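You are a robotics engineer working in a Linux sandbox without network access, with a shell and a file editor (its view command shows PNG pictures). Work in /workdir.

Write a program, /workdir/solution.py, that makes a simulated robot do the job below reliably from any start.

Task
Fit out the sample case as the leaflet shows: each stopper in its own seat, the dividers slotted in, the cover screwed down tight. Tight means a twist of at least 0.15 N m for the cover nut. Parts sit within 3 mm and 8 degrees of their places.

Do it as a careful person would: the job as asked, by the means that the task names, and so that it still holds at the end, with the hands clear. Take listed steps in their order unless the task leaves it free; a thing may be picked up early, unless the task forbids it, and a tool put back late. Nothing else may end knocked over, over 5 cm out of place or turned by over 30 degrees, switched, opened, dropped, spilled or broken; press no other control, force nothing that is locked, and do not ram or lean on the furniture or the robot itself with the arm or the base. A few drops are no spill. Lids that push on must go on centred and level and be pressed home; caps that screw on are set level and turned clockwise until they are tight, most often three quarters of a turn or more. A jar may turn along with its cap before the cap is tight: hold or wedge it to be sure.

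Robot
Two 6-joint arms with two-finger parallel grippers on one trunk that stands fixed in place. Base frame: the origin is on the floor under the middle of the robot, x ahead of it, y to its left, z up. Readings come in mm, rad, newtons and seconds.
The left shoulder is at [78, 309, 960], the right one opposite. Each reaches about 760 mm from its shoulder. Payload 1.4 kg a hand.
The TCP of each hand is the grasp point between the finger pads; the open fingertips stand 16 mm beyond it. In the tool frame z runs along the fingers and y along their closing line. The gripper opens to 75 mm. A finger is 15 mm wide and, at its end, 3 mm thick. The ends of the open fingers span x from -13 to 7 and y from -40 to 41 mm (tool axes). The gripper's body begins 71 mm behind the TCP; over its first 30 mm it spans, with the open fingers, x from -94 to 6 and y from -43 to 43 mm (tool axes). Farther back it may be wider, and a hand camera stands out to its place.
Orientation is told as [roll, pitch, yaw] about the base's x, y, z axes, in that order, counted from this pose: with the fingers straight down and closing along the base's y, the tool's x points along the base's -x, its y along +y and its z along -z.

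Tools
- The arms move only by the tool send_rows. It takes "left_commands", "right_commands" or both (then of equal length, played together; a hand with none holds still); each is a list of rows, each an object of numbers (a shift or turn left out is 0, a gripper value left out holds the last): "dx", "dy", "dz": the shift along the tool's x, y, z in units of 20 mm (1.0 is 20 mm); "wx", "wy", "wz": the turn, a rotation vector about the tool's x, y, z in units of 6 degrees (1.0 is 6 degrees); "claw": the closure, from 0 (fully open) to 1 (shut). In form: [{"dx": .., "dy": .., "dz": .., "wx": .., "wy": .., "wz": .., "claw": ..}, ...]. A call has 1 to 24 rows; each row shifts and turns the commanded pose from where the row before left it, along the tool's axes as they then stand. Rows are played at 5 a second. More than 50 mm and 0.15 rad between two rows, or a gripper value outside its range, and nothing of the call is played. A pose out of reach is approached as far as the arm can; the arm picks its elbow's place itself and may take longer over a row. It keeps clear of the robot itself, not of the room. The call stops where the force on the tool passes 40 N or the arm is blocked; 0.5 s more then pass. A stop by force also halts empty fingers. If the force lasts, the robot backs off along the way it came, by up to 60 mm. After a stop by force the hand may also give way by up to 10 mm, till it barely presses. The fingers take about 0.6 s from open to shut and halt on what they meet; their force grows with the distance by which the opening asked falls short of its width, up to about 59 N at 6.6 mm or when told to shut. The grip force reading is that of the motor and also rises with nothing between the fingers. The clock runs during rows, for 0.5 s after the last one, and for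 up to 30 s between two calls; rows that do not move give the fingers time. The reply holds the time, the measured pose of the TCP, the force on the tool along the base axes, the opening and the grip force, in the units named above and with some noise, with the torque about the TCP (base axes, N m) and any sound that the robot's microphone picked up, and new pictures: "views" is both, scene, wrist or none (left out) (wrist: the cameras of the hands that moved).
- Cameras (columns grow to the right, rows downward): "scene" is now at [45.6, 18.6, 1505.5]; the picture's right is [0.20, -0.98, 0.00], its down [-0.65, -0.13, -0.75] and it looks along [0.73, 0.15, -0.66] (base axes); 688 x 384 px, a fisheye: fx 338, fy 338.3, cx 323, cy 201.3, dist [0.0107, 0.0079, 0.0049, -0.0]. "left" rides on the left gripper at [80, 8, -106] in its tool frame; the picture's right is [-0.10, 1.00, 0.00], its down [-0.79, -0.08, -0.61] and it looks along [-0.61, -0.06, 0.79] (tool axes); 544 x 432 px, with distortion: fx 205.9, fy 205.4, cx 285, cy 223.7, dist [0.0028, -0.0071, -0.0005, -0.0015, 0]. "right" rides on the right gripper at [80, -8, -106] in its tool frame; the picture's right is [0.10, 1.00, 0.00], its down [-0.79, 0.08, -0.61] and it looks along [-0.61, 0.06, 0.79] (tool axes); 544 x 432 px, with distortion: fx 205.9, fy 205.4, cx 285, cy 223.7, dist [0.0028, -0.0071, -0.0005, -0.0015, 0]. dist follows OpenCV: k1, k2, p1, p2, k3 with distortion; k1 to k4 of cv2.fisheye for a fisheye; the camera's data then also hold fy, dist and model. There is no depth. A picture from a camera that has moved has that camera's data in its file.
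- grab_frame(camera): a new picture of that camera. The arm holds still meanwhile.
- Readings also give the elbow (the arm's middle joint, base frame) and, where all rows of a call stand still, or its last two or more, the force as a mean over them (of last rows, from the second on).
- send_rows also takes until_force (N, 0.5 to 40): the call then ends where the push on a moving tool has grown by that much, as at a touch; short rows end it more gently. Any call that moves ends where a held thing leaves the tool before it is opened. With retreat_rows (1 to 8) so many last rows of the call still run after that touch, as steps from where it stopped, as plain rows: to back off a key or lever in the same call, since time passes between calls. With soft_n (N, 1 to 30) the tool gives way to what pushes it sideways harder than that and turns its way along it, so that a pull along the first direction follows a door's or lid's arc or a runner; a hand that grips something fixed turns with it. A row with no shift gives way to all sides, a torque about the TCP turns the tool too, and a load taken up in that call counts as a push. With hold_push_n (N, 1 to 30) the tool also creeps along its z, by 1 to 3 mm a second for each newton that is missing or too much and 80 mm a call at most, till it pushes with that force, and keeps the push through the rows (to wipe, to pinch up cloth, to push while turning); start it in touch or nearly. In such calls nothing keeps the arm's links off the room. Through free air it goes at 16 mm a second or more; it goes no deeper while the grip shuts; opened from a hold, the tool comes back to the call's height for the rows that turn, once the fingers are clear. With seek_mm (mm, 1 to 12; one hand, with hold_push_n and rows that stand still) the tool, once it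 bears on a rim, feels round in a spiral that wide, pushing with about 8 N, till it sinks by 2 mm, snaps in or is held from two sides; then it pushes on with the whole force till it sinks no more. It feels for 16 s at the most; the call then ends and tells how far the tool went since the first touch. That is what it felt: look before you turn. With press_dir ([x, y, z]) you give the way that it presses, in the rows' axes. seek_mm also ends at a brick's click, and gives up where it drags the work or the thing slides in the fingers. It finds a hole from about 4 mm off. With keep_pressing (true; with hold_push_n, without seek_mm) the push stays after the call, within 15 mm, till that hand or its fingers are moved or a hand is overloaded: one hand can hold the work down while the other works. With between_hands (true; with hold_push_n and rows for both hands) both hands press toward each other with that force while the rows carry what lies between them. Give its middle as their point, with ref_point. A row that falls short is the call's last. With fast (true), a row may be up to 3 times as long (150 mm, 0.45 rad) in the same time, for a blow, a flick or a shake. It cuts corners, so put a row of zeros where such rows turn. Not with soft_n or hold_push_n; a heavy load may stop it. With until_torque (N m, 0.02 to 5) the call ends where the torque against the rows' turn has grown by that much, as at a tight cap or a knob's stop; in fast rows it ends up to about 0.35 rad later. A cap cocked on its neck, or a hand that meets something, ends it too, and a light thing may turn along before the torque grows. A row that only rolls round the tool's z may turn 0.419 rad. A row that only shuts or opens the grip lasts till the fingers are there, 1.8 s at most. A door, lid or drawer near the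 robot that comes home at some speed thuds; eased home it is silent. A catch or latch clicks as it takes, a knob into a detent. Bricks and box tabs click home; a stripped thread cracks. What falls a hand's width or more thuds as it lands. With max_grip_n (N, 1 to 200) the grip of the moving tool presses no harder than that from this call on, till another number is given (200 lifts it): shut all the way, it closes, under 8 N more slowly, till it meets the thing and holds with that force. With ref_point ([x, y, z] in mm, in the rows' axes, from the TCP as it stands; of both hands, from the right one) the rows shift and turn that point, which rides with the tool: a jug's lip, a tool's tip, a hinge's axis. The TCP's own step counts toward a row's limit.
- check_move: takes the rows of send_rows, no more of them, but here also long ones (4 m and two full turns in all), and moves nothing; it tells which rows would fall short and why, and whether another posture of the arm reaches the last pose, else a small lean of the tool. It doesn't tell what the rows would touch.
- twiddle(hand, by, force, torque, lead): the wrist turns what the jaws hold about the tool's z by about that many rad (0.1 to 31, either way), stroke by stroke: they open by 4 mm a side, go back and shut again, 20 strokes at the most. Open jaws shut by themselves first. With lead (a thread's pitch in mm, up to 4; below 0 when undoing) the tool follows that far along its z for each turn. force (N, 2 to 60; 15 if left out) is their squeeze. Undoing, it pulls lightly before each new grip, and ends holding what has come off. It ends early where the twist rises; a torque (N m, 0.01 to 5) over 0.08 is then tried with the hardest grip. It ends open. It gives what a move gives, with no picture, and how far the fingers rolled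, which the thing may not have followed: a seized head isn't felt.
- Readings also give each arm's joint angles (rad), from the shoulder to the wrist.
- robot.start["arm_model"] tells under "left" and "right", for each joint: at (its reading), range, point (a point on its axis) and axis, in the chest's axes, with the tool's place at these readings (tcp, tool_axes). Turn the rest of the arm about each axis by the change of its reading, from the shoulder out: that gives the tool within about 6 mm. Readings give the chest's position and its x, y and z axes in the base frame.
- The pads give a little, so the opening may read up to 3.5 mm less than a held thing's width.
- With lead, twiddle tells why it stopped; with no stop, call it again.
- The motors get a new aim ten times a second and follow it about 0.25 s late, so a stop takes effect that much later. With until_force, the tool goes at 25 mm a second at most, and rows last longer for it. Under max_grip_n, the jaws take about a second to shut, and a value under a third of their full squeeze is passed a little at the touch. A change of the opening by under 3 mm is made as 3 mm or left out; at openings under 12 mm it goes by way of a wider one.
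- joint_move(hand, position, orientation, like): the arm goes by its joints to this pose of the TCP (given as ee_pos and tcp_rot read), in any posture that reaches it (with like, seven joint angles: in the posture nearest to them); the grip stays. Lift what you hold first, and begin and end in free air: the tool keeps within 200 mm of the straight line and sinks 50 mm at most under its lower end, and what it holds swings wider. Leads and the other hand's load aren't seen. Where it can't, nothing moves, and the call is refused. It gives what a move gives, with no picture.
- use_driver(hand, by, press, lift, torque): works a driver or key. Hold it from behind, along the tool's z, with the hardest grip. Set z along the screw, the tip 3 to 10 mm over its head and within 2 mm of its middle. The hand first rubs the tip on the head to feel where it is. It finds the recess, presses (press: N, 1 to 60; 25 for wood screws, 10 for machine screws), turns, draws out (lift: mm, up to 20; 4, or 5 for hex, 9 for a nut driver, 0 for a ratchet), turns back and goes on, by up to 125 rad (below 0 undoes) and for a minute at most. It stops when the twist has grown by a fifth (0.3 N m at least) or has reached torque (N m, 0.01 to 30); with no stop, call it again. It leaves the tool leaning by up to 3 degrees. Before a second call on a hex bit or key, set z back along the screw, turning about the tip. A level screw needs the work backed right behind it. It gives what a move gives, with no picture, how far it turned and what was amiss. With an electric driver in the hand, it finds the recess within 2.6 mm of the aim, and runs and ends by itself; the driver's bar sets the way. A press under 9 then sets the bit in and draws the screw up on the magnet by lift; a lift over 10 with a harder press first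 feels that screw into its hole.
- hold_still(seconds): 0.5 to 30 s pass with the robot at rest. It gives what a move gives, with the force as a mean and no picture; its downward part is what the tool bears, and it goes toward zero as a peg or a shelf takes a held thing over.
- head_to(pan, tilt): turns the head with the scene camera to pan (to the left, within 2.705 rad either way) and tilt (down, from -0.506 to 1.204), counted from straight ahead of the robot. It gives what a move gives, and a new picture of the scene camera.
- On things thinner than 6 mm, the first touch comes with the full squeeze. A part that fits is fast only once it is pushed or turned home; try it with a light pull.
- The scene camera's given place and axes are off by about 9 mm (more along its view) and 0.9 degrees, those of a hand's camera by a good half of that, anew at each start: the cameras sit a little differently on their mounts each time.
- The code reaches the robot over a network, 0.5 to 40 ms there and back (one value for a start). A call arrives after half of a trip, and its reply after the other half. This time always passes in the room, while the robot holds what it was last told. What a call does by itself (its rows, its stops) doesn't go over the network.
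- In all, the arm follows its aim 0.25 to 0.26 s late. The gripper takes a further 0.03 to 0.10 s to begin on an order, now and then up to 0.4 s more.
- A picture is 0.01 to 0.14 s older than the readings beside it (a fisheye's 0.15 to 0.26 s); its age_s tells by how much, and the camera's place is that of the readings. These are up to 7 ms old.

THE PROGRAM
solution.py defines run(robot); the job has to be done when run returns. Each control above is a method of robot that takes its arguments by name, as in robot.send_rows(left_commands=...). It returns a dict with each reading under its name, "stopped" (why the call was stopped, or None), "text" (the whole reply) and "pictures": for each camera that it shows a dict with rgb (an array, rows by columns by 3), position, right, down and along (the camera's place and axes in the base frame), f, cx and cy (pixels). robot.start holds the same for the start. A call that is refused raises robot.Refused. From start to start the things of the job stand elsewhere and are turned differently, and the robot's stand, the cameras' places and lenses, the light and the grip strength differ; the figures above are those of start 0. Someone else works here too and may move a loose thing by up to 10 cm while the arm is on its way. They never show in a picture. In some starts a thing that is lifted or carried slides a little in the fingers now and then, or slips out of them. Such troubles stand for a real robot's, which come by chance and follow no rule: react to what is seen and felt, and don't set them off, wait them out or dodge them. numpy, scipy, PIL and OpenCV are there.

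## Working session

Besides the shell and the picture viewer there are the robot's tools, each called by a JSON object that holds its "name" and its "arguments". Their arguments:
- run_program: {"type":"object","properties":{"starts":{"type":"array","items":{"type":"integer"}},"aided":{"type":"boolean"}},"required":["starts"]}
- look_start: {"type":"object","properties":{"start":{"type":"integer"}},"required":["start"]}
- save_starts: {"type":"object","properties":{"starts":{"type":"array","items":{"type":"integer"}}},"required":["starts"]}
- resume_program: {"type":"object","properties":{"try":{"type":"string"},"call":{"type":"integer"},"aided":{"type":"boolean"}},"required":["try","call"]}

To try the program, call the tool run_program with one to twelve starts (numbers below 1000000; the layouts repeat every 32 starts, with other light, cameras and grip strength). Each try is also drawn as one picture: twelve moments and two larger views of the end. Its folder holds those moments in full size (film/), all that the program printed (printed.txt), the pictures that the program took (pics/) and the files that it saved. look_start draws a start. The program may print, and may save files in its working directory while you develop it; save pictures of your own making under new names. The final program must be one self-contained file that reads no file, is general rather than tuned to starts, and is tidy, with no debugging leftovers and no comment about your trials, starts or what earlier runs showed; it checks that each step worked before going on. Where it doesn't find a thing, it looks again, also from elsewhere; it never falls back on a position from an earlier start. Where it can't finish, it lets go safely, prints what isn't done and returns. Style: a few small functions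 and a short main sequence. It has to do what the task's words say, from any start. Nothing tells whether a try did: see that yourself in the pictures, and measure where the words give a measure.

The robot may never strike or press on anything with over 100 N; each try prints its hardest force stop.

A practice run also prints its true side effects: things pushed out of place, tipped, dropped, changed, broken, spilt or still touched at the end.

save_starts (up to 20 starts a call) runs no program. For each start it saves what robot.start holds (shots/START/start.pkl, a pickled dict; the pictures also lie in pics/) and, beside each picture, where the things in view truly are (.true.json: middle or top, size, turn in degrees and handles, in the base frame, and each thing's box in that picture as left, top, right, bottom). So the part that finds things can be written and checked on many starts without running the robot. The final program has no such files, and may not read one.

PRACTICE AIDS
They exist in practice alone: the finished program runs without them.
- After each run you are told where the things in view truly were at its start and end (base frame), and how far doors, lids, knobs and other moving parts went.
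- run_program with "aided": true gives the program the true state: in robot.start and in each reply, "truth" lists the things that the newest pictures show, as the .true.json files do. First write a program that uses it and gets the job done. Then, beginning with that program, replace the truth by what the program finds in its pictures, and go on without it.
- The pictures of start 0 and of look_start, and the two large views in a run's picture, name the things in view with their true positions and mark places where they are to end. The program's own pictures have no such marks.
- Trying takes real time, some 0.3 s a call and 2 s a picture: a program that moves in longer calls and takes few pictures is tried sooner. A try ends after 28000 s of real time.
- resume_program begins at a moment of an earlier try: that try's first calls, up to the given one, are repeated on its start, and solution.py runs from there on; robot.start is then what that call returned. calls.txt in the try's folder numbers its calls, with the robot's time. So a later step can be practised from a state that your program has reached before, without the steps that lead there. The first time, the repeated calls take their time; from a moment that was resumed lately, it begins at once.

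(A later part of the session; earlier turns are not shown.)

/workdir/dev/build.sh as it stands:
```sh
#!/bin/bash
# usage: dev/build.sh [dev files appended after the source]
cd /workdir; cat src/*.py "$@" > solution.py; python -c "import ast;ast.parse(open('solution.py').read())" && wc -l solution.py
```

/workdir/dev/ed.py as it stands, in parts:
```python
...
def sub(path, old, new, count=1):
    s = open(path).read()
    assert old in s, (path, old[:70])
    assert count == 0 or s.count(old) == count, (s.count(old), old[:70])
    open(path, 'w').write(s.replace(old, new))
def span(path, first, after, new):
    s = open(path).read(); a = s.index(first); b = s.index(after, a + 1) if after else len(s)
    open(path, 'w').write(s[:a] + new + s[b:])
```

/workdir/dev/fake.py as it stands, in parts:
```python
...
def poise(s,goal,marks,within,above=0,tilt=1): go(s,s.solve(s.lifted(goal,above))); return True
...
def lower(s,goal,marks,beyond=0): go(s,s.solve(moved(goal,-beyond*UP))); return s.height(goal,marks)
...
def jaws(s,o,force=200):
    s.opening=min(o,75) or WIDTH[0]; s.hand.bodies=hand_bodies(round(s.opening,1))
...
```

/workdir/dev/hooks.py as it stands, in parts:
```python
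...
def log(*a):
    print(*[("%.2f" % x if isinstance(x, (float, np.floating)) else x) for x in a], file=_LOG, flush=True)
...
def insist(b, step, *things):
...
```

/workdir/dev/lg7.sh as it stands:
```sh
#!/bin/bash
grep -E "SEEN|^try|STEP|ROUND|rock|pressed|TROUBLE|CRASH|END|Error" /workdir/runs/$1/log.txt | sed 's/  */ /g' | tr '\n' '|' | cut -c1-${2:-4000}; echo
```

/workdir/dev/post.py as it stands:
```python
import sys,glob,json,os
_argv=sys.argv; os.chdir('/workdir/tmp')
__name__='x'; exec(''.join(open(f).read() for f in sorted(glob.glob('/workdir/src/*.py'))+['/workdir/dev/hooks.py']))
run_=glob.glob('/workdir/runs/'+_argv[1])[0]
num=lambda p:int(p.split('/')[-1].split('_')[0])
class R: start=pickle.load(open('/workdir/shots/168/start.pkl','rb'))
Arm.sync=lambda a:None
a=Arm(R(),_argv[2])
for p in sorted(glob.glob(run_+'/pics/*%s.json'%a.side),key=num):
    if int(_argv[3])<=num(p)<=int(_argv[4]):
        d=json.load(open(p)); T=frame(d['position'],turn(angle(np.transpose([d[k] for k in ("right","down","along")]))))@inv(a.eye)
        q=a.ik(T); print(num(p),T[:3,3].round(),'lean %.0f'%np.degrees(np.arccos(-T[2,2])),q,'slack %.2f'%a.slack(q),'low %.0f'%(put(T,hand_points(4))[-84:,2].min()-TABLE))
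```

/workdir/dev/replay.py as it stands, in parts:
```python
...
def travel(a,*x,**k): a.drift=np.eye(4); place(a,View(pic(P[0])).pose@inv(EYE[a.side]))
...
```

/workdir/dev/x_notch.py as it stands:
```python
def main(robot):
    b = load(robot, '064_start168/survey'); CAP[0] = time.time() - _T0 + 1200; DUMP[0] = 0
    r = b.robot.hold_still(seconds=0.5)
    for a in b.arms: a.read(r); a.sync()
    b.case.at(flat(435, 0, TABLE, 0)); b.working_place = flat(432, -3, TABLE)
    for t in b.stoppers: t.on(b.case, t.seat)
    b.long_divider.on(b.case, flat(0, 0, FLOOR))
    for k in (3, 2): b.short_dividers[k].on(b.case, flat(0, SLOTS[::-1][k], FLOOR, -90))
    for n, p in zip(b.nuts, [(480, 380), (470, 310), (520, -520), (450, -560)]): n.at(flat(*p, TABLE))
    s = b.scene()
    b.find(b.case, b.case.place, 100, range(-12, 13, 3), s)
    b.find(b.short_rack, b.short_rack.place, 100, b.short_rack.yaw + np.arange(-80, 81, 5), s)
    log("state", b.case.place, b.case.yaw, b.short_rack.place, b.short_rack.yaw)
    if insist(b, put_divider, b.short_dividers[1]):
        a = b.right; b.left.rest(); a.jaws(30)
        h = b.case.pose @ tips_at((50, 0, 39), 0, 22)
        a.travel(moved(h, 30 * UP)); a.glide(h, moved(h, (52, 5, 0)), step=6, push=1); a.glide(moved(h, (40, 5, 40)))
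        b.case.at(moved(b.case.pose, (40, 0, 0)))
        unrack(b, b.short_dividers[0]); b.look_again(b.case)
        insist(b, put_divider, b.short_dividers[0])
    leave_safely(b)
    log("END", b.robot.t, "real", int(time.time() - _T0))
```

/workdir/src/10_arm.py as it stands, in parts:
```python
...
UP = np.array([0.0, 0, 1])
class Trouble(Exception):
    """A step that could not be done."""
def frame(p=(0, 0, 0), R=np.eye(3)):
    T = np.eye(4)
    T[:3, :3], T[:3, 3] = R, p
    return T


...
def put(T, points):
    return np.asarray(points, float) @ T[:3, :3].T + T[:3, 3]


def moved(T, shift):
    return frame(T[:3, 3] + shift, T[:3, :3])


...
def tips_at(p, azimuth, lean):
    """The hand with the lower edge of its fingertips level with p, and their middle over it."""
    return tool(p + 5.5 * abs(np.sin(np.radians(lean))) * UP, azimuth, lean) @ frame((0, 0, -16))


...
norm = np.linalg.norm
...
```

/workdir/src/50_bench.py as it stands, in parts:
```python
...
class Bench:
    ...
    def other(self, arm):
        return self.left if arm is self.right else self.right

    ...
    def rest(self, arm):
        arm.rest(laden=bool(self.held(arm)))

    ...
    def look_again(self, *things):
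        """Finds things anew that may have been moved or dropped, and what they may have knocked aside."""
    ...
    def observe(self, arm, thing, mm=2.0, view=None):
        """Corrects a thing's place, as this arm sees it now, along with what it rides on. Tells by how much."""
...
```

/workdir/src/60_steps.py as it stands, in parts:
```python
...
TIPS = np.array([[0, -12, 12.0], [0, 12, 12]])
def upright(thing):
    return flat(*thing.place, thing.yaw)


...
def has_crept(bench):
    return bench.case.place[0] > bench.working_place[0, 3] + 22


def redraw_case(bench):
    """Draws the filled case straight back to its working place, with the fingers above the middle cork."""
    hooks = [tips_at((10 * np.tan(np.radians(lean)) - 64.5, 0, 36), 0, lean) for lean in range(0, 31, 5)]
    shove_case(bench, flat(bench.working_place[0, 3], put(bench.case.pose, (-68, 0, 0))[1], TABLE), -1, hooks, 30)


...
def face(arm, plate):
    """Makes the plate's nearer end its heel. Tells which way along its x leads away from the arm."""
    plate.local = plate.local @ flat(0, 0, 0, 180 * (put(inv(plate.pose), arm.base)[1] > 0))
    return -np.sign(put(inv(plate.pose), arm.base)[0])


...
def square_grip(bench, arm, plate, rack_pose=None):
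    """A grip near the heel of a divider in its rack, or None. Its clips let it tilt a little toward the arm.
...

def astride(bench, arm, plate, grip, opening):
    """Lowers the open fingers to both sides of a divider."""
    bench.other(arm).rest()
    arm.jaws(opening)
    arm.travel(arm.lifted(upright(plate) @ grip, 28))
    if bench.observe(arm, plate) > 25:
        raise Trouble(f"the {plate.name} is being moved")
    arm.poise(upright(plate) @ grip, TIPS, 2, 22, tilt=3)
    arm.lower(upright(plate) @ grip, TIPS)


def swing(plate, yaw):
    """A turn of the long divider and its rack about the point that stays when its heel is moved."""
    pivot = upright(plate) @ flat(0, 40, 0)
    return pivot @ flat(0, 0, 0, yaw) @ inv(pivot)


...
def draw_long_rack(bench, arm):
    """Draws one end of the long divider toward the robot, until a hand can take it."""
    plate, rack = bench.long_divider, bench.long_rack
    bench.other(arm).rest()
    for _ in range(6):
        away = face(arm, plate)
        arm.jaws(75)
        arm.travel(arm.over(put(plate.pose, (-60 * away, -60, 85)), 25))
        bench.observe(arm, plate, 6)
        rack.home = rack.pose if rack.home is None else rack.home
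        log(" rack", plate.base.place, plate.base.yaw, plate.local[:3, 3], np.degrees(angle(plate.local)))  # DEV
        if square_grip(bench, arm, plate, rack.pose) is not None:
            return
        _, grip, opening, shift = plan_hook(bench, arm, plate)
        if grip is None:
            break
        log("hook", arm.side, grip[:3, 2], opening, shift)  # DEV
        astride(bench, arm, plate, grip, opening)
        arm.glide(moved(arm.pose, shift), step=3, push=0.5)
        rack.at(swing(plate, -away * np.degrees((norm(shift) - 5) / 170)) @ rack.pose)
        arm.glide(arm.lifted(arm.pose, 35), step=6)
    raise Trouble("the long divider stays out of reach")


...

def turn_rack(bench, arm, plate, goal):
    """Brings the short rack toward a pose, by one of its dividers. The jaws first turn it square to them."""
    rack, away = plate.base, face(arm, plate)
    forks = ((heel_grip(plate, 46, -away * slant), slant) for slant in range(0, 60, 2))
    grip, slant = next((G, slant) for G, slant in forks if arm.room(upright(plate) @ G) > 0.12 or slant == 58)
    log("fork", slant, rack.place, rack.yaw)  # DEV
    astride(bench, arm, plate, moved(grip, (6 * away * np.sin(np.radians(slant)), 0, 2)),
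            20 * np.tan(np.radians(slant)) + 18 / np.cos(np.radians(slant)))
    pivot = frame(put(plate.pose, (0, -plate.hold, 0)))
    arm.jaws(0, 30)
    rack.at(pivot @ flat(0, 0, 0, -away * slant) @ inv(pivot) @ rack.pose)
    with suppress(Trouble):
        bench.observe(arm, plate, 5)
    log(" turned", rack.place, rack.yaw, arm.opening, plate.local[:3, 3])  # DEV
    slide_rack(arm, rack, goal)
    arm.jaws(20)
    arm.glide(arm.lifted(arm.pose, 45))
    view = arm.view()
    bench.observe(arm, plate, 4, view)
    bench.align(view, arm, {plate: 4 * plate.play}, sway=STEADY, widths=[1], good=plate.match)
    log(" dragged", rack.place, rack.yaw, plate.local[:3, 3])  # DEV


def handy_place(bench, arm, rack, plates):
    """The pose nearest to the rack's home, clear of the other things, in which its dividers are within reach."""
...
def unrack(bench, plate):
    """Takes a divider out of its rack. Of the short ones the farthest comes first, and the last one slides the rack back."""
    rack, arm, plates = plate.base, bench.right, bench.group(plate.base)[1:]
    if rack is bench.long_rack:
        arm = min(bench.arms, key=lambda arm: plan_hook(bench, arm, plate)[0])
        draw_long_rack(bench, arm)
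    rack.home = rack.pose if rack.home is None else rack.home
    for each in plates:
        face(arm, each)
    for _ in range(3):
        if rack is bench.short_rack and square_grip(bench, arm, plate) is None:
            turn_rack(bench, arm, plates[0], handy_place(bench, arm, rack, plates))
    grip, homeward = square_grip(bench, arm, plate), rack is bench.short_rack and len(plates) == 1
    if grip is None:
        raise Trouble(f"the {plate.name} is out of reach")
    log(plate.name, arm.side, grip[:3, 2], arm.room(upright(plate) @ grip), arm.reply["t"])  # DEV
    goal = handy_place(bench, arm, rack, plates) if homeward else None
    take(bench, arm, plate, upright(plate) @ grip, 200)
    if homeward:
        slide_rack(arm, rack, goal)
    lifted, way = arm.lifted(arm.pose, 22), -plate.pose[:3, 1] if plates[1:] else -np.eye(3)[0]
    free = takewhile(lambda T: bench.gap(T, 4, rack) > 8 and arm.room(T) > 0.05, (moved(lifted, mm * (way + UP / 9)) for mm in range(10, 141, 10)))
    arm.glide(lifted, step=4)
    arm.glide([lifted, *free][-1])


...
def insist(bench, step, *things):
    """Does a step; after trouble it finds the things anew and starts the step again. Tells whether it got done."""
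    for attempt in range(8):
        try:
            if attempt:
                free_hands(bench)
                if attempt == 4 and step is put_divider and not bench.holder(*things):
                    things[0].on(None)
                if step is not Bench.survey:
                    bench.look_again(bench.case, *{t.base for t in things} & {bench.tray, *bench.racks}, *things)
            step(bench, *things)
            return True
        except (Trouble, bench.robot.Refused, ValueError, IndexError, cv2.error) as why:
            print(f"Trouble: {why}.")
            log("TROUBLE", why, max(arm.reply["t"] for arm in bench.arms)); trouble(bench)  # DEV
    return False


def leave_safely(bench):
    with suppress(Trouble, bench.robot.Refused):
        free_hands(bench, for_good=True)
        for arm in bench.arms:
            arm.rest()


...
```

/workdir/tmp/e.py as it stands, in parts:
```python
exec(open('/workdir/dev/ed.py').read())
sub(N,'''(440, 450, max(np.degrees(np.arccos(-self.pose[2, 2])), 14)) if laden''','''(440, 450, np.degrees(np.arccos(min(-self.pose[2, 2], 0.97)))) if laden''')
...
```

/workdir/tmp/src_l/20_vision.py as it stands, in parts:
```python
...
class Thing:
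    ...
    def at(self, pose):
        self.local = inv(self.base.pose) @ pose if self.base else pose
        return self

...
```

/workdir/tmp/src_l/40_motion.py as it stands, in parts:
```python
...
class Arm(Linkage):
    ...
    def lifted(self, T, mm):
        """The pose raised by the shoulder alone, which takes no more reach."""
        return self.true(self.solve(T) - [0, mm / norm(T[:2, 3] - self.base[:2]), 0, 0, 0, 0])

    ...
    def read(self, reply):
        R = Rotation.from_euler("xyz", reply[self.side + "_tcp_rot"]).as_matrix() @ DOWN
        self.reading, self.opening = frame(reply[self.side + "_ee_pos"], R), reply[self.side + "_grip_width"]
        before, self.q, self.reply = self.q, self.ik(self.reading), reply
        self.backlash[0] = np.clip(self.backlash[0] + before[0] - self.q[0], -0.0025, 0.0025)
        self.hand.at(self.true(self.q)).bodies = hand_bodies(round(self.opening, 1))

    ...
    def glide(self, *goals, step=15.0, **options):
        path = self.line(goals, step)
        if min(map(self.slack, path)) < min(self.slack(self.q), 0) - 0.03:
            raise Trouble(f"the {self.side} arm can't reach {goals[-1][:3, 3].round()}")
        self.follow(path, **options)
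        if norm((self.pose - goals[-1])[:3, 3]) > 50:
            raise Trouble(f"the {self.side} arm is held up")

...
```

View /workdir/tmp/a.png

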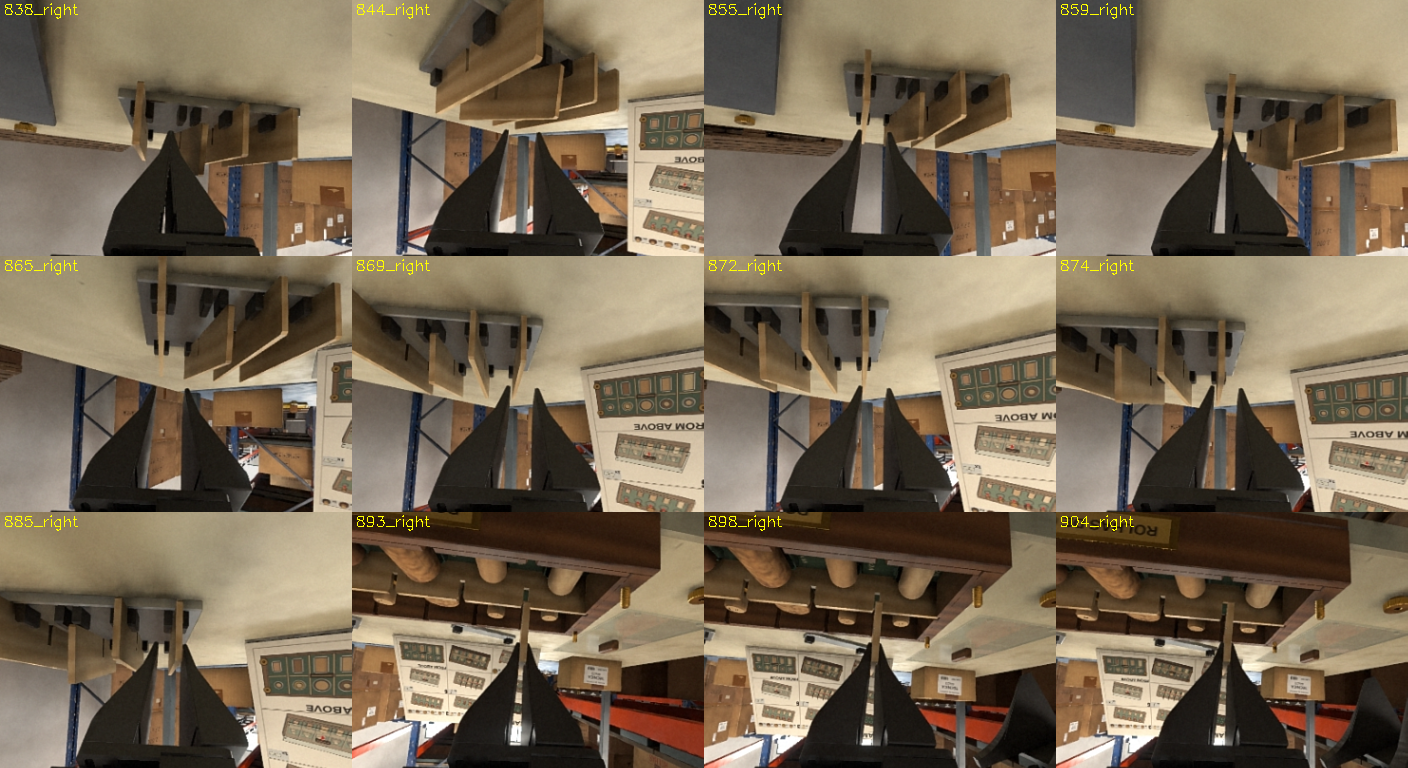

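{"name": "resume_program", "arguments": {"try": "064_start168", "call": 925}}

```text
start 168: the program ran to its end; ended at 1427 s after 150 calls; force stops 0; side effects: none; picture: runs/070_start168/film.png
truly, at the start (base frame, mm): sample case middle [569.0, -4.0, 770.0], turned -95.0 degrees; long wine cork middle [455.0, -382.0, 760.0], turned -91.0 degrees; natural wine cork middle [459.0, -229.0, 760.0], turned -91.0 degrees; fat sparkling cork middle [454.0, -433.0, 763.0], turned -91.0 degrees; dark granule cork middle [458.0, -280.0, 759.0], turned -91.0 degrees; short wine cork middle [456.0, -331.0, 759.0], turned -91.0 degrees; plastic-top stopper middle [528.0, -333.0, 764.0], turned -91.0 degrees; wood-top stopper middle [526.0, -435.0, 765.0], turned -91.0 degrees; jar bung middle [531.0, -231.0, 760.0], turned -91.0 degrees; metal-top stopper middle [530.0, -282.0, 764.0], turned -91.0 degrees; tapered flask cork middle [527.0, -384.0, 764.0], turned -91.0 degrees; long divider middle [743.0, 31.0, 766.0], turned -99.0 degrees; short divider middle [658.0, -331.0, 766.0], turned -77.0 degrees; short divider middle [693.0, -323.0, 766.0], turned -77.0 degrees; short divider middle [728.0, -314.0, 766.0], turned -77.0 degrees; short divider middle [763.0, -306.0, 766.0], turned -77.0 degrees
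truly, at the end (base frame, mm): sample case middle [459.0, 9.0, 770.0], turned -86.0 degrees; long wine cork middle [416.0, 128.0, 761.0], turned -86.0 degrees; natural wine cork middle [419.0, 66.0, 760.0], turned -86.0 degrees; fat sparkling cork middle [424.0, 5.0, 763.0], turned -86.0 degrees; dark granule cork middle [430.0, -54.0, 760.0], turned -85.0 degrees; short wine cork middle [433.0, -113.0, 759.0], turned -85.0 degrees; plastic-top stopper middle [485.0, 132.0, 764.0], turned -55.0 degrees; wood-top stopper middle [490.0, 72.0, 766.0], turned -65.0 degrees; jar bung middle [494.0, 12.0, 760.0], turned -86.0 degrees; metal-top stopper middle [499.0, -48.0, 764.0], turned -85.0 degrees; tapered flask cork middle [504.0, -108.0, 764.0], turned -85.0 degrees; long divider middle [460.0, 9.0, 766.0], turned -86.0 degrees; short divider middle [467.0, -80.0, 766.0], turned 4.0 degrees; short divider middle [462.0, -21.0, 766.0], turned 5.0 degrees; short divider middle [457.0, 39.0, 766.0], turned 4.0 degrees; short divider middle [453.0, 99.0, 766.0], turned 4.0 degrees
```

```bash
cd /workdir && dev/lg7.sh 070_start168; grep "^case" runs/070_start168/log.txt; python dev/post.py 064_start168 right 805 860; grep -h -A3 "^fork" runs/0[45]*/log.txt | grep fork | awk '{printf "%s ", $2}'; echo; grep -h " turned" runs/0[45]*/log.txt | sed 's/  */ /g' | cut -c1-75 | tr '\n' '|'; python dev/p.py 064_start168 2 1.8 100,60,470,330 812-838:right 855-855:right
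```

```text
STEP put_divider short divider 1229.80 call 8 real 10|try 1256.70|try 1287.70| SEEN [ -1.4 -0.9 -12.4] [ 0.3 -0.7 -4.3]| SEEN [ -0.8 0.1 -24.8] [ 0.1 0.1 -23.7]| pressed -0.46 0.94|STEP put_divider short divider 1378.20 call 115 real 323|try 1383.00| SEEN [ 1.3 -0.7 -10.7] [-0.5 -0.5 -3.5]| SEEN [ 0.5 0.7 -37.6] [ -0.5 0.7 -36.9]|END 1426.90 real 426|

808 [671.   5. 803.] lean 46 [ 0.54  1.31  0.7   0.33  1.64 -1.15] slack 0.25 low 85
813 [665.  11. 827.] lean 46 [ 0.55  1.27  0.68  0.4   1.65 -1.15] slack 0.23 low 111
819 [ 647. -269.  823.] lean 50 [0.21 1.23 0.64 0.93 2.38 1.26] slack 0.19 low 65
838 [ 655. -287.  799.] lean 50 [0.18 1.32 0.55 0.92 2.39 1.24] slack 0.10 low 41
844 [ 648. -294.  843.] lean 55 [ 0.11  0.82  1.49 -0.04  2.06  0.49] slack 1.01 low 71
855 [ 632. -281.  825.] lean 48 [0.19 1.09 0.9  0.81 2.36 1.28] slack 0.45 low 70
859 [ 632. -297.  800.] lean 49 [0.16 1.18 0.82 0.84 2.38 1.3 ] slack 0.37 low 45
2 0 10 0 32 0 30 0 0 0 18 0 0 0 0 6 32 6 0 0 6 36 0 0 40 58 12 32 40 38 12 26 32 10 22 2 0 2 14 0 0 10 0 
 turned [ 703.58 -288.16 740. ] 25.64 3.00 [ 0.46 -0. 180. ]| turned [ 706.8 -287.26 740. ] 63.69 3.00 [ 1.3 -0. 180. ]| turned [ 689.56 -312.78 740. ] -22.41 3.10 [ 0. -0.49 0. ]| turned [ 681.49 -303.62 740. ] -61.21 3.10 [0. 0.31 0. ]| turned [ 768.56 -267.03 740. ] 50.45 3.40 [ 2.15 -0. 179.99]| turned [ 750.81 -293.39 740. ] 79.48 3.40 [ -1.04 0. 180. ]| turned [ 767.08 -269.81 740. ] 49.42 3.10 [ 0.95 -0. 180. ]| turned [ 749.3 -297.86 740. ] 76.00 3.10 [ -1.31 0. 180. ]| turned [ 749.14 -297.8 740. ] 75.49 3.10 [ 0.51 -0. 180. ]| turned [ 709.53 -361.58 740. ] -29.38 3.20 [ 0. -1.41 0. ]| turned [ 691.41 -350.83 740. ] -55.50 3.00 [0. 0.8 0. ]| turned [ 691.24 -343.12 740. ] -58.42 3.20 [ 0. -3.19 0. ]| turned [ 703.49 -345.17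 740. ] -25.50 3.50 [ 0. -2.48 0. ]| turned [ 703.81 -344.64 740. ] -25.13 3.40 [ 0. -1.34 0. ]| turned [ 706.59 -350.42 740. ] -31.55 3.50 [0. 0.89 0. ]| turned [ 726.67 -363.27 740. ] -44.49 3.20 [0. 0.42 0. ]| turned [ 717.27 -334.23 740. ] -67.76 3.20 [ 0. -1.35 0. ]| turned [ 705.12 -324.62 740. ] -25.50 3.60 [ 0. -3.88 0. ]| turned [ 705.24 -330.46 740. ] -28.07 2.90 [ 0. -0.39 0. ]| turned [ 746.39 -269.3 740. ] 37.52 3.10 [ 1.18 -0. 180. ]| turned [ 718.02 -293.31 740. ] 65.43 3.40 [ 3.72 -0. 179.96]| turned [ 736. -312.23 740. ] -36.08 3.60 [-53.96 1.76 8. ]| turned [ 770.26 -267.22 740. ] 50.12 3.10 [-54.13 -1.07 8. ]| turned [ 733.61 -254.33 740. ] 41.76 3.40 [-53.91 -0.09 8. ]| turned [ 743.71 -262.21 740. ] 39.07 3.40 [-53.94 0.18 8. ]| turned [ 692.39 -342.21 740. ] -26.82 3.50 [-54.04 0.58 8. ]| turned [ 728.57 -306.6 740. ] -25.29 3.50 [-54. 0.67 8. ]| turned [ 731.5 -234.43 740. ] 41.78 3.40 [-53.87 0.25 8. ]| turned [ 682.81 -256.04 740. ] 25.64 3.40 [-53.92 1.71 8. ]| turned [ 731.47 -318.91 740. ] 32.95 3.40 [-54.01 -1.18 8. ]| turned [ 691.71 -321.99 740. ] -27.86 3.60 [-54.01 1.15 8. ]| turned [ 703.52 -287.49 740. ] 25.92 3.20 [-54.02 -2.19 8. ]| turned [ 689.59 -354.09 740. ] 13.63 0.00 [-53.95 -1.65 8. ]| turned [ 670.16 -355.15 740. ] 17.99 3.40 [-53.9 -3.1 8. ]| turned [ 701.03 -317.9 740. ] 34.29 2.80 [-54.03 -1.2 8. ]| turned [ 700. -309.6 740. ] 24.32 3.10 [-53.98 -0.3 8. ]| turned [ 709.3 -307.49 740. ] 29.90 3.20 [-54.02 -1.16 8. ]|4
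```

View /workdir/tmp/a.png

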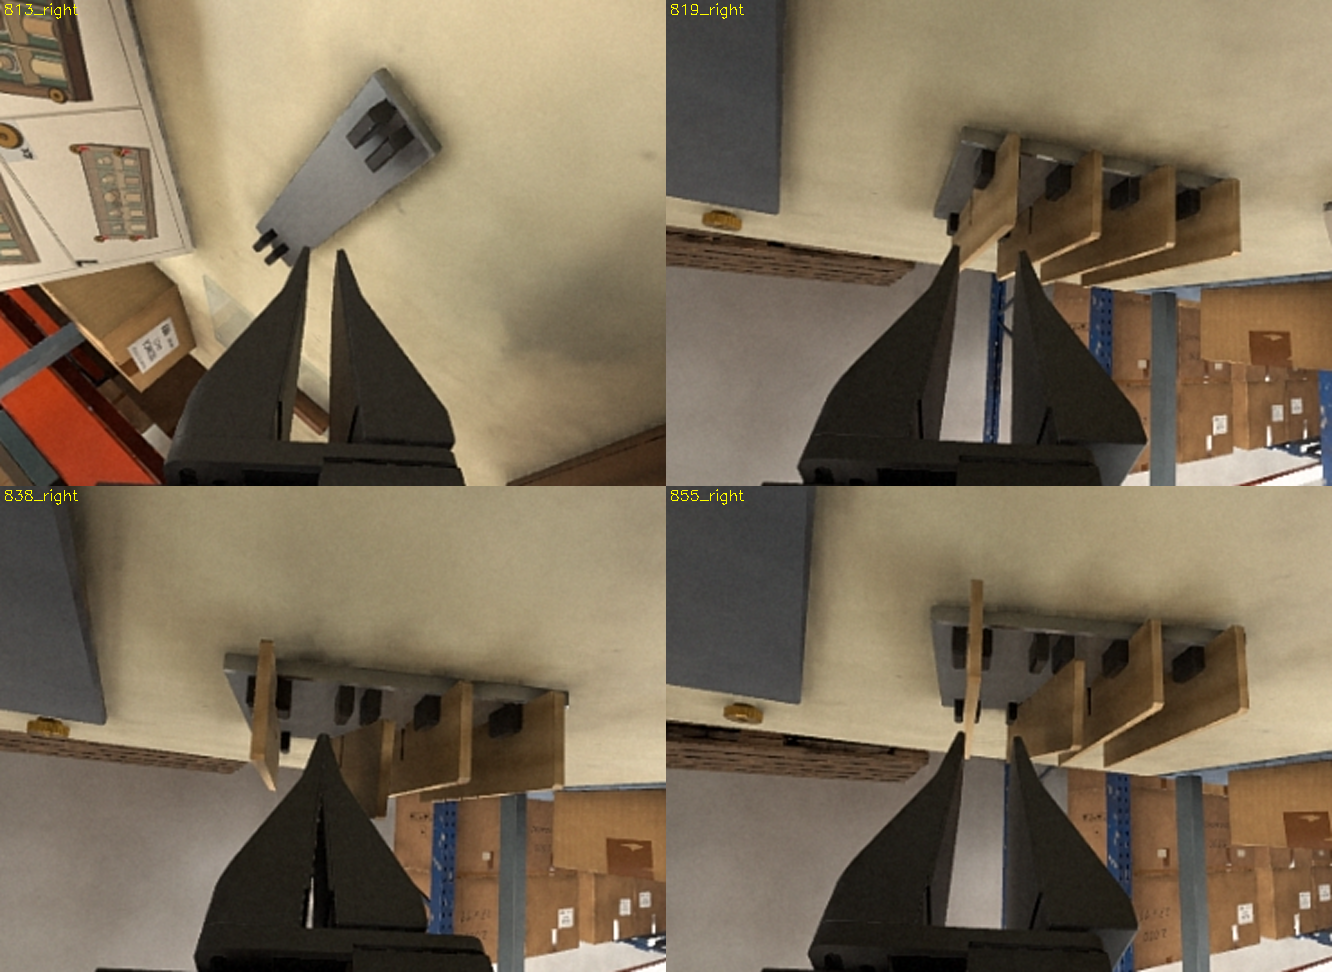

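```bash
cd /workdir && f=$(grep -l "13.63 0.00" runs/0[45]*/log.txt); echo $f; grep -B45 "13.63 0.00" $f | sed 's/  */ /g' | cut -c1-130 | grep -v " m 0"; python - <<'EOF'
import glob,re
rows=[]
for f in sorted(glob.glob('/workdir/runs/0[456]*/log.txt')):
    L=open(f).read().split('\n')
    for i,l in enumerate(L):
        if l.startswith(('fork','hook')):
            hs=[]
            for m in L[i+1:i+70]:
                if m.startswith((' turned',' rack','TROUBLE')): break
                if 'poise' in m: hs.append((float(m.split()[1]),float(m.split()[-1])))
            if hs: rows.append('%s n%d h%.0f/%.0f m%.1f'%(l[:7],len(hs),hs[0][1],min(h for _,h in hs),hs[-1][0]))
print(' | '.join(rows))
EOF
```

```text
runs/053_start34/log.txt
 B
 s [ 0.4 -0.4 -12.6] [ 2.3 -0.2 0.2]
 s [-0. -0.4 -9.7] [ 2.3 -0.2 1.1]
 s [ 2.4 -0.7 -18.8] [ 0.6 -0.4 -4.9]
 [396] fit case 0.93 n=470
 [397] fit case 0.85 n=305
 [398] fit long divid 0.86 n=126
 SEEN [ 1.9 -0.4 -17.6] [ 0.1 -0.2 -5.9]
 [424.4 -16. ]
 [399] fit case 0.86 n=388
 [400] fit case 0.80 n=362
 [401] fit long divid 0.87 n=91
 SEEN [ 0.8 0.9 -37.3] [ -0.2 1. -36.7]
 [424.3 -15.9]
STEP turn_back long rack 1097.10 call 843 real 1303
 off home -19.12 [-16.73 -6.08 0. ]
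STEP put_divider short divider 1101.70 call 845 real 1306
fork 14 [ 685.74 -345.05 740. ] 5.70
 [402] fit short rack 0.23 n=278
 [403] fit short rack 0.62 n=243
 [404] fit short rack 0.66 n=245
 [405] fit short rack 0.67 n=247
 poise 17.73 1.64 h 27.3
 nudge [ -14.35 176.87 -323.8 159.74 21.25 0. ] [ -14.11 145.13 -144.58 116.6 38.88 4.38]
 poise 20.60 2.78 h -10.3
 nudge [ 0. -50.84 0. -99.27 0. -16.61] [ 1.72 -45.26 -33.56 -81.95 4.32 -12.81]
 poise 0.85 2.56 h 27.7
 [406] fit short rack 0.28 n=248
 [407] fit short rack 0.65 n=259
 [408] fit short rack 0.40 n=262
 [409] fit short rack 0.54 n=258
 turned [ 689.59 -354.09 740. ] 13.63 0.00 [-53.95 -1.65 8. ]
hook le n2 h20/20 m0.6 | hook le n1 h24/24 m1.9 | fork 2  n3 h20/20 m0.3 | fork 0  n2 h26/24 m1.4 | hook ri n2 h22/21 m0.4 | hook ri n2 h24/24 m0.5 | fork 10 n2 h27/25 m1.8 | fork 0  n2 h26/25 m0.6 | hook ri n1 h21/21 m2.0 | fork 32 n3 h29/27 m0.7 | fork 0  n2 h30/22 m2.0 | hook ri n1 h25/25 m2.0 | fork 30 n3 h36/17 m1.9 | fork 0  n2 h26/23 m0.9 | fork 0  n2 h29/19 m0.3 | hook ri n6 h22/6 m0.9 | hook ri n2 h29/28 m0.8 | fork 18 n4 h25/17 m1.1 | fork 0  n3 h28/18 m0.9 | fork 0  n2 h26/20 m1.1 | fork 0  n2 h31/18 m1.8 | fork 0  n2 h22/22 m1.7 | fork 6  n2 h32/26 m0.9 | hook ri n2 h30/27 m0.4 | fork 32 n2 h32/25 m1.1 | fork 6  n3 h30/15 m0.3 | fork 0  n2 h27/24 m1.4 | fork 0  n3 h24/17 m1.3 | fork 6  n2 h20/20 m0.6 | hook le n2 h33/18 m1.2 | fork 36 n2 h27/16 m1.7 | fork 0  n2 h25/25 m1.9 | hook le n1 h22/22 m0.8 | hook le n2 h27/27 m0.7 | hook ri n2 h19/19 m0.6 | hook ri n2 h19/19 m0.6 | fork 12 n3 h34/27 m1.6 | hook ri n1 h25/25 m1.1 | hook ri n3 h32/22 m1.5 | fork 32 n2 h32/29 m1.8 | hook le n1 h24/24 m1.6 | fork 40 n4 h23/20 m0.6 | hook le n4 h35/11 m0.6 | fork 38 n3 h24/23 m0.7 | hook le n3 h24/18 m0.5 | hook le n2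 h29/20 m2.0 | hook le n2 h24/24 m0.9 | fork 12 n4 h25/13 m1.3 | hook le n2 h24/23 m0.3 | hook le n4 h26/14 m0.5 | fork 26 n7 h21/-17 m1.1 | hook ri n2 h19/19 m0.3 | hook ri n2 h29/23 m2.0 | fork 32 n3 h27/19 m0.5 | hook le n3 h28/21 m0.5 | fork 10 n2 h22/19 m1.6 | hook ri n3 h29/23 m0.9 | fork 22 n3 h28/22 m0.3 | fork 2  n2 h26/17 m1.5 | hook le n2 h24/22 m0.3 | fork 0  n4 h28/16 m0.8 | hook le n2 h27/23 m1.2 | hook le n2 h29/15 m0.6 | hook le n1 h27/27 m1.7 | fork 2  n2 h22/22 m2.0 | hook le n2 h26/26 m0.9 | fork 14 n3 h27/-10 m0.8 | fork 0  n3 h24/18 m1.4 | hook le n2 h22/22 m0.3 | hook le n2 h22/22 m0.6 | hook le n5 h28/11 m0.4 | fork 0  n2 h28/21 m1.0 | hook ri n2 h27/20 m1.1 | hook ri n1 h27/27 m1.4 | fork 10 n2 h27/26 m1.6 | hook ri n4 h26/23 m1.5 | hook ri n2 h19/19 m0.4 | fork 0  n2 h27/19 m1.4
```

```bash
cd /workdir && export OMP_NUM_THREADS=1 && python - <<'EOF'
exec(open('dev/ed.py').read())
span(S,'def astride(bench','def swing(plate','''def note_home(rack):
    rack.home = rack.pose if rack.home is None else rack.home


def astride(bench, arm, plate, grip, opening):
    """Lowers the open fingers to both sides of a divider. Tells whether it stood as planned, so that this was done."""
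    bench.other(arm).rest()
    arm.jaws(opening)
    arm.travel(arm.lifted(upright(plate) @ grip, 28))
    if bench.observe(arm, plate) > 7:
        return False
    note_home(plate.base)
    arm.poise(upright(plate) @ grip, TIPS, 2, 22, tilt=3)
    arm.lower(upright(plate) @ grip, TIPS)
    return True


''')
sub(S,'''        bench.observe(arm, plate, 6)
        rack.home = rack.pose if rack.home is None else rack.home
''','''        bench.observe(arm, plate, 6)
''')
sub(S,'''        astride(bench, arm, plate, grip, opening)
        arm.glide(moved(arm.pose, shift), step=3, push=0.5)
        rack.at(swing(plate, -away * np.degrees((norm(shift) - 5) / 170)) @ rack.pose)
        arm.glide(arm.lifted(arm.pose, 35), step=6)
''','''        if astride(bench, arm, plate, grip, opening, 20):
            arm.glide(moved(arm.pose, shift), step=3, push=0.5)
            rack.at(swing(plate, -away * np.degrees((norm(shift) - 5) / 170)) @ rack.pose)
            arm.glide(arm.lifted(arm.pose, 35), step=6)
''')
sub(S,'def astride(bench, arm, plate, grip, opening):','def astride(bench, arm, plate, grip, opening, within):')
sub(S,'    if bench.observe(arm, plate) > 7:','    if bench.observe(arm, plate) > within:')
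sub(S,'''def turn_rack(bench, arm, plate, goal):
    """Brings the short rack toward a pose, by one of its dividers. The jaws first turn it square to them."""
    rack, away = plate.base, face(arm, plate)
''','''def turn_rack(bench, arm, plates):
    """Brings the short rack toward a handy pose, by its nearest divider. The jaws first turn it square to them."""
    plate, rack, away = plates[0], bench.short_rack, face(arm, plates[0])
''')
sub(S,'''    astride(bench, arm, plate, moved(grip, (6 * away * np.sin(np.radians(slant)), 0, 2)),
            20 * np.tan(np.radians(slant)) + 18 / np.cos(np.radians(slant)))
    pivot = frame(put(plate.pose, (0, -plate.hold, 0)))
    arm.jaws(0, 30)
''','''    skew = np.radians(slant)
    if not astride(bench, arm, plate, moved(grip, (6 * away * np.sin(skew), 0, 2)), 20 * np.tan(skew) + 18 / np.cos(skew), 6):
        return
    pivot, goal = frame(put(plate.pose, (0, -plate.hold, 0))), handy_place(bench, arm, rack, plates)
    arm.jaws(0, 30)
    if arm.opening < 2:
        raise Trouble(f"the fingers didn't get the {plate.name}")
''')
sub(S,'''    rack.home = rack.pose if rack.home is None else rack.home
    for each in plates:
        face(arm, each)
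    for _ in range(3):
        if rack is bench.short_rack and square_grip(bench, arm, plate) is None:
            turn_rack(bench, arm, plates[0], handy_place(bench, arm, rack, plates))
''','''    for each in plates:
        face(arm, each)
    for _ in range(5):
        if rack is bench.short_rack and square_grip(bench, arm, plate) is None:
            turn_rack(bench, arm, plates)
    note_home(rack)
''')
EOF
dev/build.sh dev/hooks.py dev/full.py; head -20 dev/lay.py; grep -n "handy_place(" src/60_steps.py; (python dev/fake.py 3 8 18 19 20 21 > tmp/f1.txt 2>&1 &  python dev/fake.py 3 22 23 24 25 26 > tmp/f2.txt 2>&1; wait); cat tmp/f1.txt tmp/f2.txt
```

```text
2287 solution.py
exec(open('/workdir/dev/dv.py').read())
import json
class Rb: pass
def start(n):
    rb=Rb(); rb.start=pickle.load(open(f'/workdir/shots/{n}/start.pkl','rb')); return rb
def layout(n):
    tr={}
    for f in glob.glob(f'/workdir/shots/{n}/**/*.true.json',recursive=True):
        d=json.load(open(f)); d=d if isinstance(d,list) else d.get('things',d)
        for t in d: tr.setdefault(t['name'],{})[tuple(t['centre'])]=t
    one=lambda k:list(tr[k].values())[0]
    P=lambda k:flat(*one(k)['centre'][:2],740,one(k)['yaw']+90)
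    c=(np.array(one('plastic-top stopper')['centre'])+one('short wine cork')['centre'])/2
    sd=np.array(sorted(tr['short divider']))
    yaw=one('short divider')['yaw']+90; r=sd[0]+54*np.array([np.cos(np.radians(yaw)),np.sin(np.radians(yaw)),0])
    return dict(case=P('sample case'),long=P('long divider'),tray=flat(c[0],c[1],740,one('jar bung')['yaw']+90),short=flat(r[0],r[1],740,yaw),n=len(sd))
LAY=[layout(n) for n in range(32)]
if __name__=='__main__':
    for n,L in enumerate(LAY): print(n,' '.join('%s(%4.0f,%4.0f,%3.0f)'%(k,*L[k][:2,3],heading(L[k][:,0])) for k in ('case','long','tray','short')),L['n'])
624:    pivot, goal = frame(put(plate.pose, (0, -plate.hold, 0))), handy_place(bench, arm, rack, plates)
641:def handy_place(bench, arm, rack, plates):
670:    goal = handy_place(bench, arm, rack, plates) if homeward else None
8 
18 
19 
20 
21 
22 
23 
24 
25 
26 
```

```bash
cd /workdir && grep -E "again|^case|STEP" runs/070_start168/log.txt; for s in 135 201 234 300 399 432 465; do echo "== $s"; sed 's/Trouble: //; s/the right arm was stopped: /R:/; s/the left arm was stopped: /L:/' runs/064_start$s/printed.txt | cut -c1-70 | tr '\n' '|'; echo; grep hold_still runs/064_start$s/calls.txt | awk 'NR%2==1{printf "%s@%s ",$1,$2}'; tail -1 runs/064_start$s/calls.txt; done
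```

```text
STEP put_divider short divider 1229.80 call 8 real 10
  again case [447.3    0.16 740.  ] 2.97
STEP put_divider short divider 1378.20 call 115 real 323
== 135
the cover nut isn't where it was.|the long rack isn't where it was.|R:stopped in row 1 (right hand): the held thing left the tool; the com|the nut isn't level on its stud.|The case is fitted out and its cover is screwed down.|
138@209.4 773@1030.4 802@1077.8 1240@1686.7 1876@2890.9 1881 2898.2 s send_rows
== 201
L:stopped in row 10 (left hand): the held thing left the tool; the com|The cover nut has fallen out of the fingers.|the cover nut isn't where it was.|R:stopped in row 4 (right hand): the force on the tool passed its limi|the long divider isn't where it was.|the long divider isn't where it was.|the long divider isn't where it was.|R:stopped in row 1 (right hand): the held thing left the tool; the com|the right arm can't reach [ 696. -282.  795.].|L:stopped in row 6 (left hand): the held thing left the tool; the comm|The cover nut has fallen out of the fingers.|the right arm can't reach [ 516. -140.  809.].|R:stopped in row 6 (right hand): the held thing left the tool; the com|The cover nut has fallen out of the fingers.|The case is fitted out and its cover is screwed down.|
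81@126.1 152@227.4 754@979.5 769@1003.2 784@1025.6 822@1080.9 965@1343.2 994@1387.5 1581@2243.9 1836@2663.8 1890@2732.0 2335@3491.8 2340 3499.2 s send_rows
== 234
R:stopped in row 9 (right hand): the held thing left the tool; the com|The cover nut has fallen out of the fingers.|R:stopped in row 6 (right hand): the held thing left the tool; the com|The cover nut has fallen out of the fingers.|the plastic-top stopper doesn't go into its ring.|the jar bung doesn't go into its ring.|the nut isn't level on its stud.|The case is fitted out and its cover is screwed down.|
128@189.8 163@239.7 498@652.1 703@906.0 1761@2507.5 2090@3143.6 2095 3151.2 s send_rows
== 300
R:stopped in row 7 (right hand): the held thing left the tool; the com|The cover nut has fallen out of the fingers.|the long wine cork doesn't sit right.|R:stopped in row 1 (right hand): the held thing left the tool; the com|L:stopped in row 9 (left hand): the held thing left the tool; the comm|The cover nut has fallen out of the fingers.|The case is fitted out and its cover is screwed down.|
135@198.2 254@363.2 788@1033.8 1133@1497.3 1893@2885.3 1898 2892.8 s send_rows
== 399
the plastic-top stopper isn't where it was.|L:stopped in row 19 (left hand): the held thing left the tool; the com|The case is fitted out and its cover is screwed down.|
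352@469.4 1524@2180.9 1913@2883.7 1918 2891.2 s send_rows
== 432
the natural wine cork doesn't sit right.|R:stopped in row 7 (right hand): the held thing left the tool; the com|The jar bung has fallen out of the fingers.|The case is fitted out and its cover is screwed down.|
248@345.6 452@603.7 1782@2753.8 1787 2761.2 s send_rows
== 465
the short wine cork isn't where it was.|the wood-top stopper isn't in its seat.|The case is fitted out and its cover is screwed down.|
349@459.3 681@877.5 1900@2865.0 1905 2872.8 s send_rows
```

```bash
cd /workdir && python - <<'EOF'
s=open('dev/x_notch.py').read()
s=s[:s.index("    if insist(b, put_divider")]+'''    a = b.right; b.left.rest(); a.jaws(30)
    h = b.case.pose @ tips_at((50, 0, 39), 0, 25)
    a.travel(moved(h, 30 * UP)); a.glide(h, moved(h, (62, 12, 0)), step=6, push=3); a.glide(moved(h, (50, 10, 40)))
    b.case.at(moved(b.case.pose, (40, 0, 0)))
    unrack(b, b.short_dividers[1]); b.look_again(b.case)
    log("crept", has_crept(b)); redraw_case(b); b.look_again(b.case)
    leave_safely(b)
    log("END", b.robot.t, "real", int(time.time() - _T0))
'''
open('dev/x_notch.py','w').write(s)
EOF
dev/build.sh dev/hooks.py dev/x_notch.py; sed -n 735,756p runs/064_start201/calls.txt | tr '\n' ';'; ls runs/064_start201/pics | grep png | sort -n | awk -F_ '$1>=770 && $1<=900' | sed 's/.png//; s/_right/R/; s/_left/L/' | tr '\n' ' '; python dev/p.py 064_start201 3 0.8 785-850:_
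```

```text
2304 solution.py
735 955.2 s send_rows;736 955.2 s grab_frame;737 956.4 s send_rows;738 957.1 s joint_move;739 958.7 s send_rows;740 958.7 s grab_frame;741 959.4 s joint_move;742 964.8 s send_rows;743 964.8 s grab_frame;744 966.3 s send_rows;745 967.0 s joint_move;746 970.6 s send_rows;747 970.6 s grab_frame;748 971.7 s send_rows;749 972.5 s joint_move;750 975.8 s send_rows;751 975.8 s grab_frame;752 977.7 s send_rows;753 978.5 s joint_move;754 979.5 s hold_still;755 980.4 s send_rows;756 981.4 s hold_still;770R 774R 779R 783R 786R 790R 793R 797R 801R 810_scene 814R 818R 825_scene 829R 833R 840_scene 844R 848R 871R 879_scene 883L 886L 889L 894L 897L 900L 14
```

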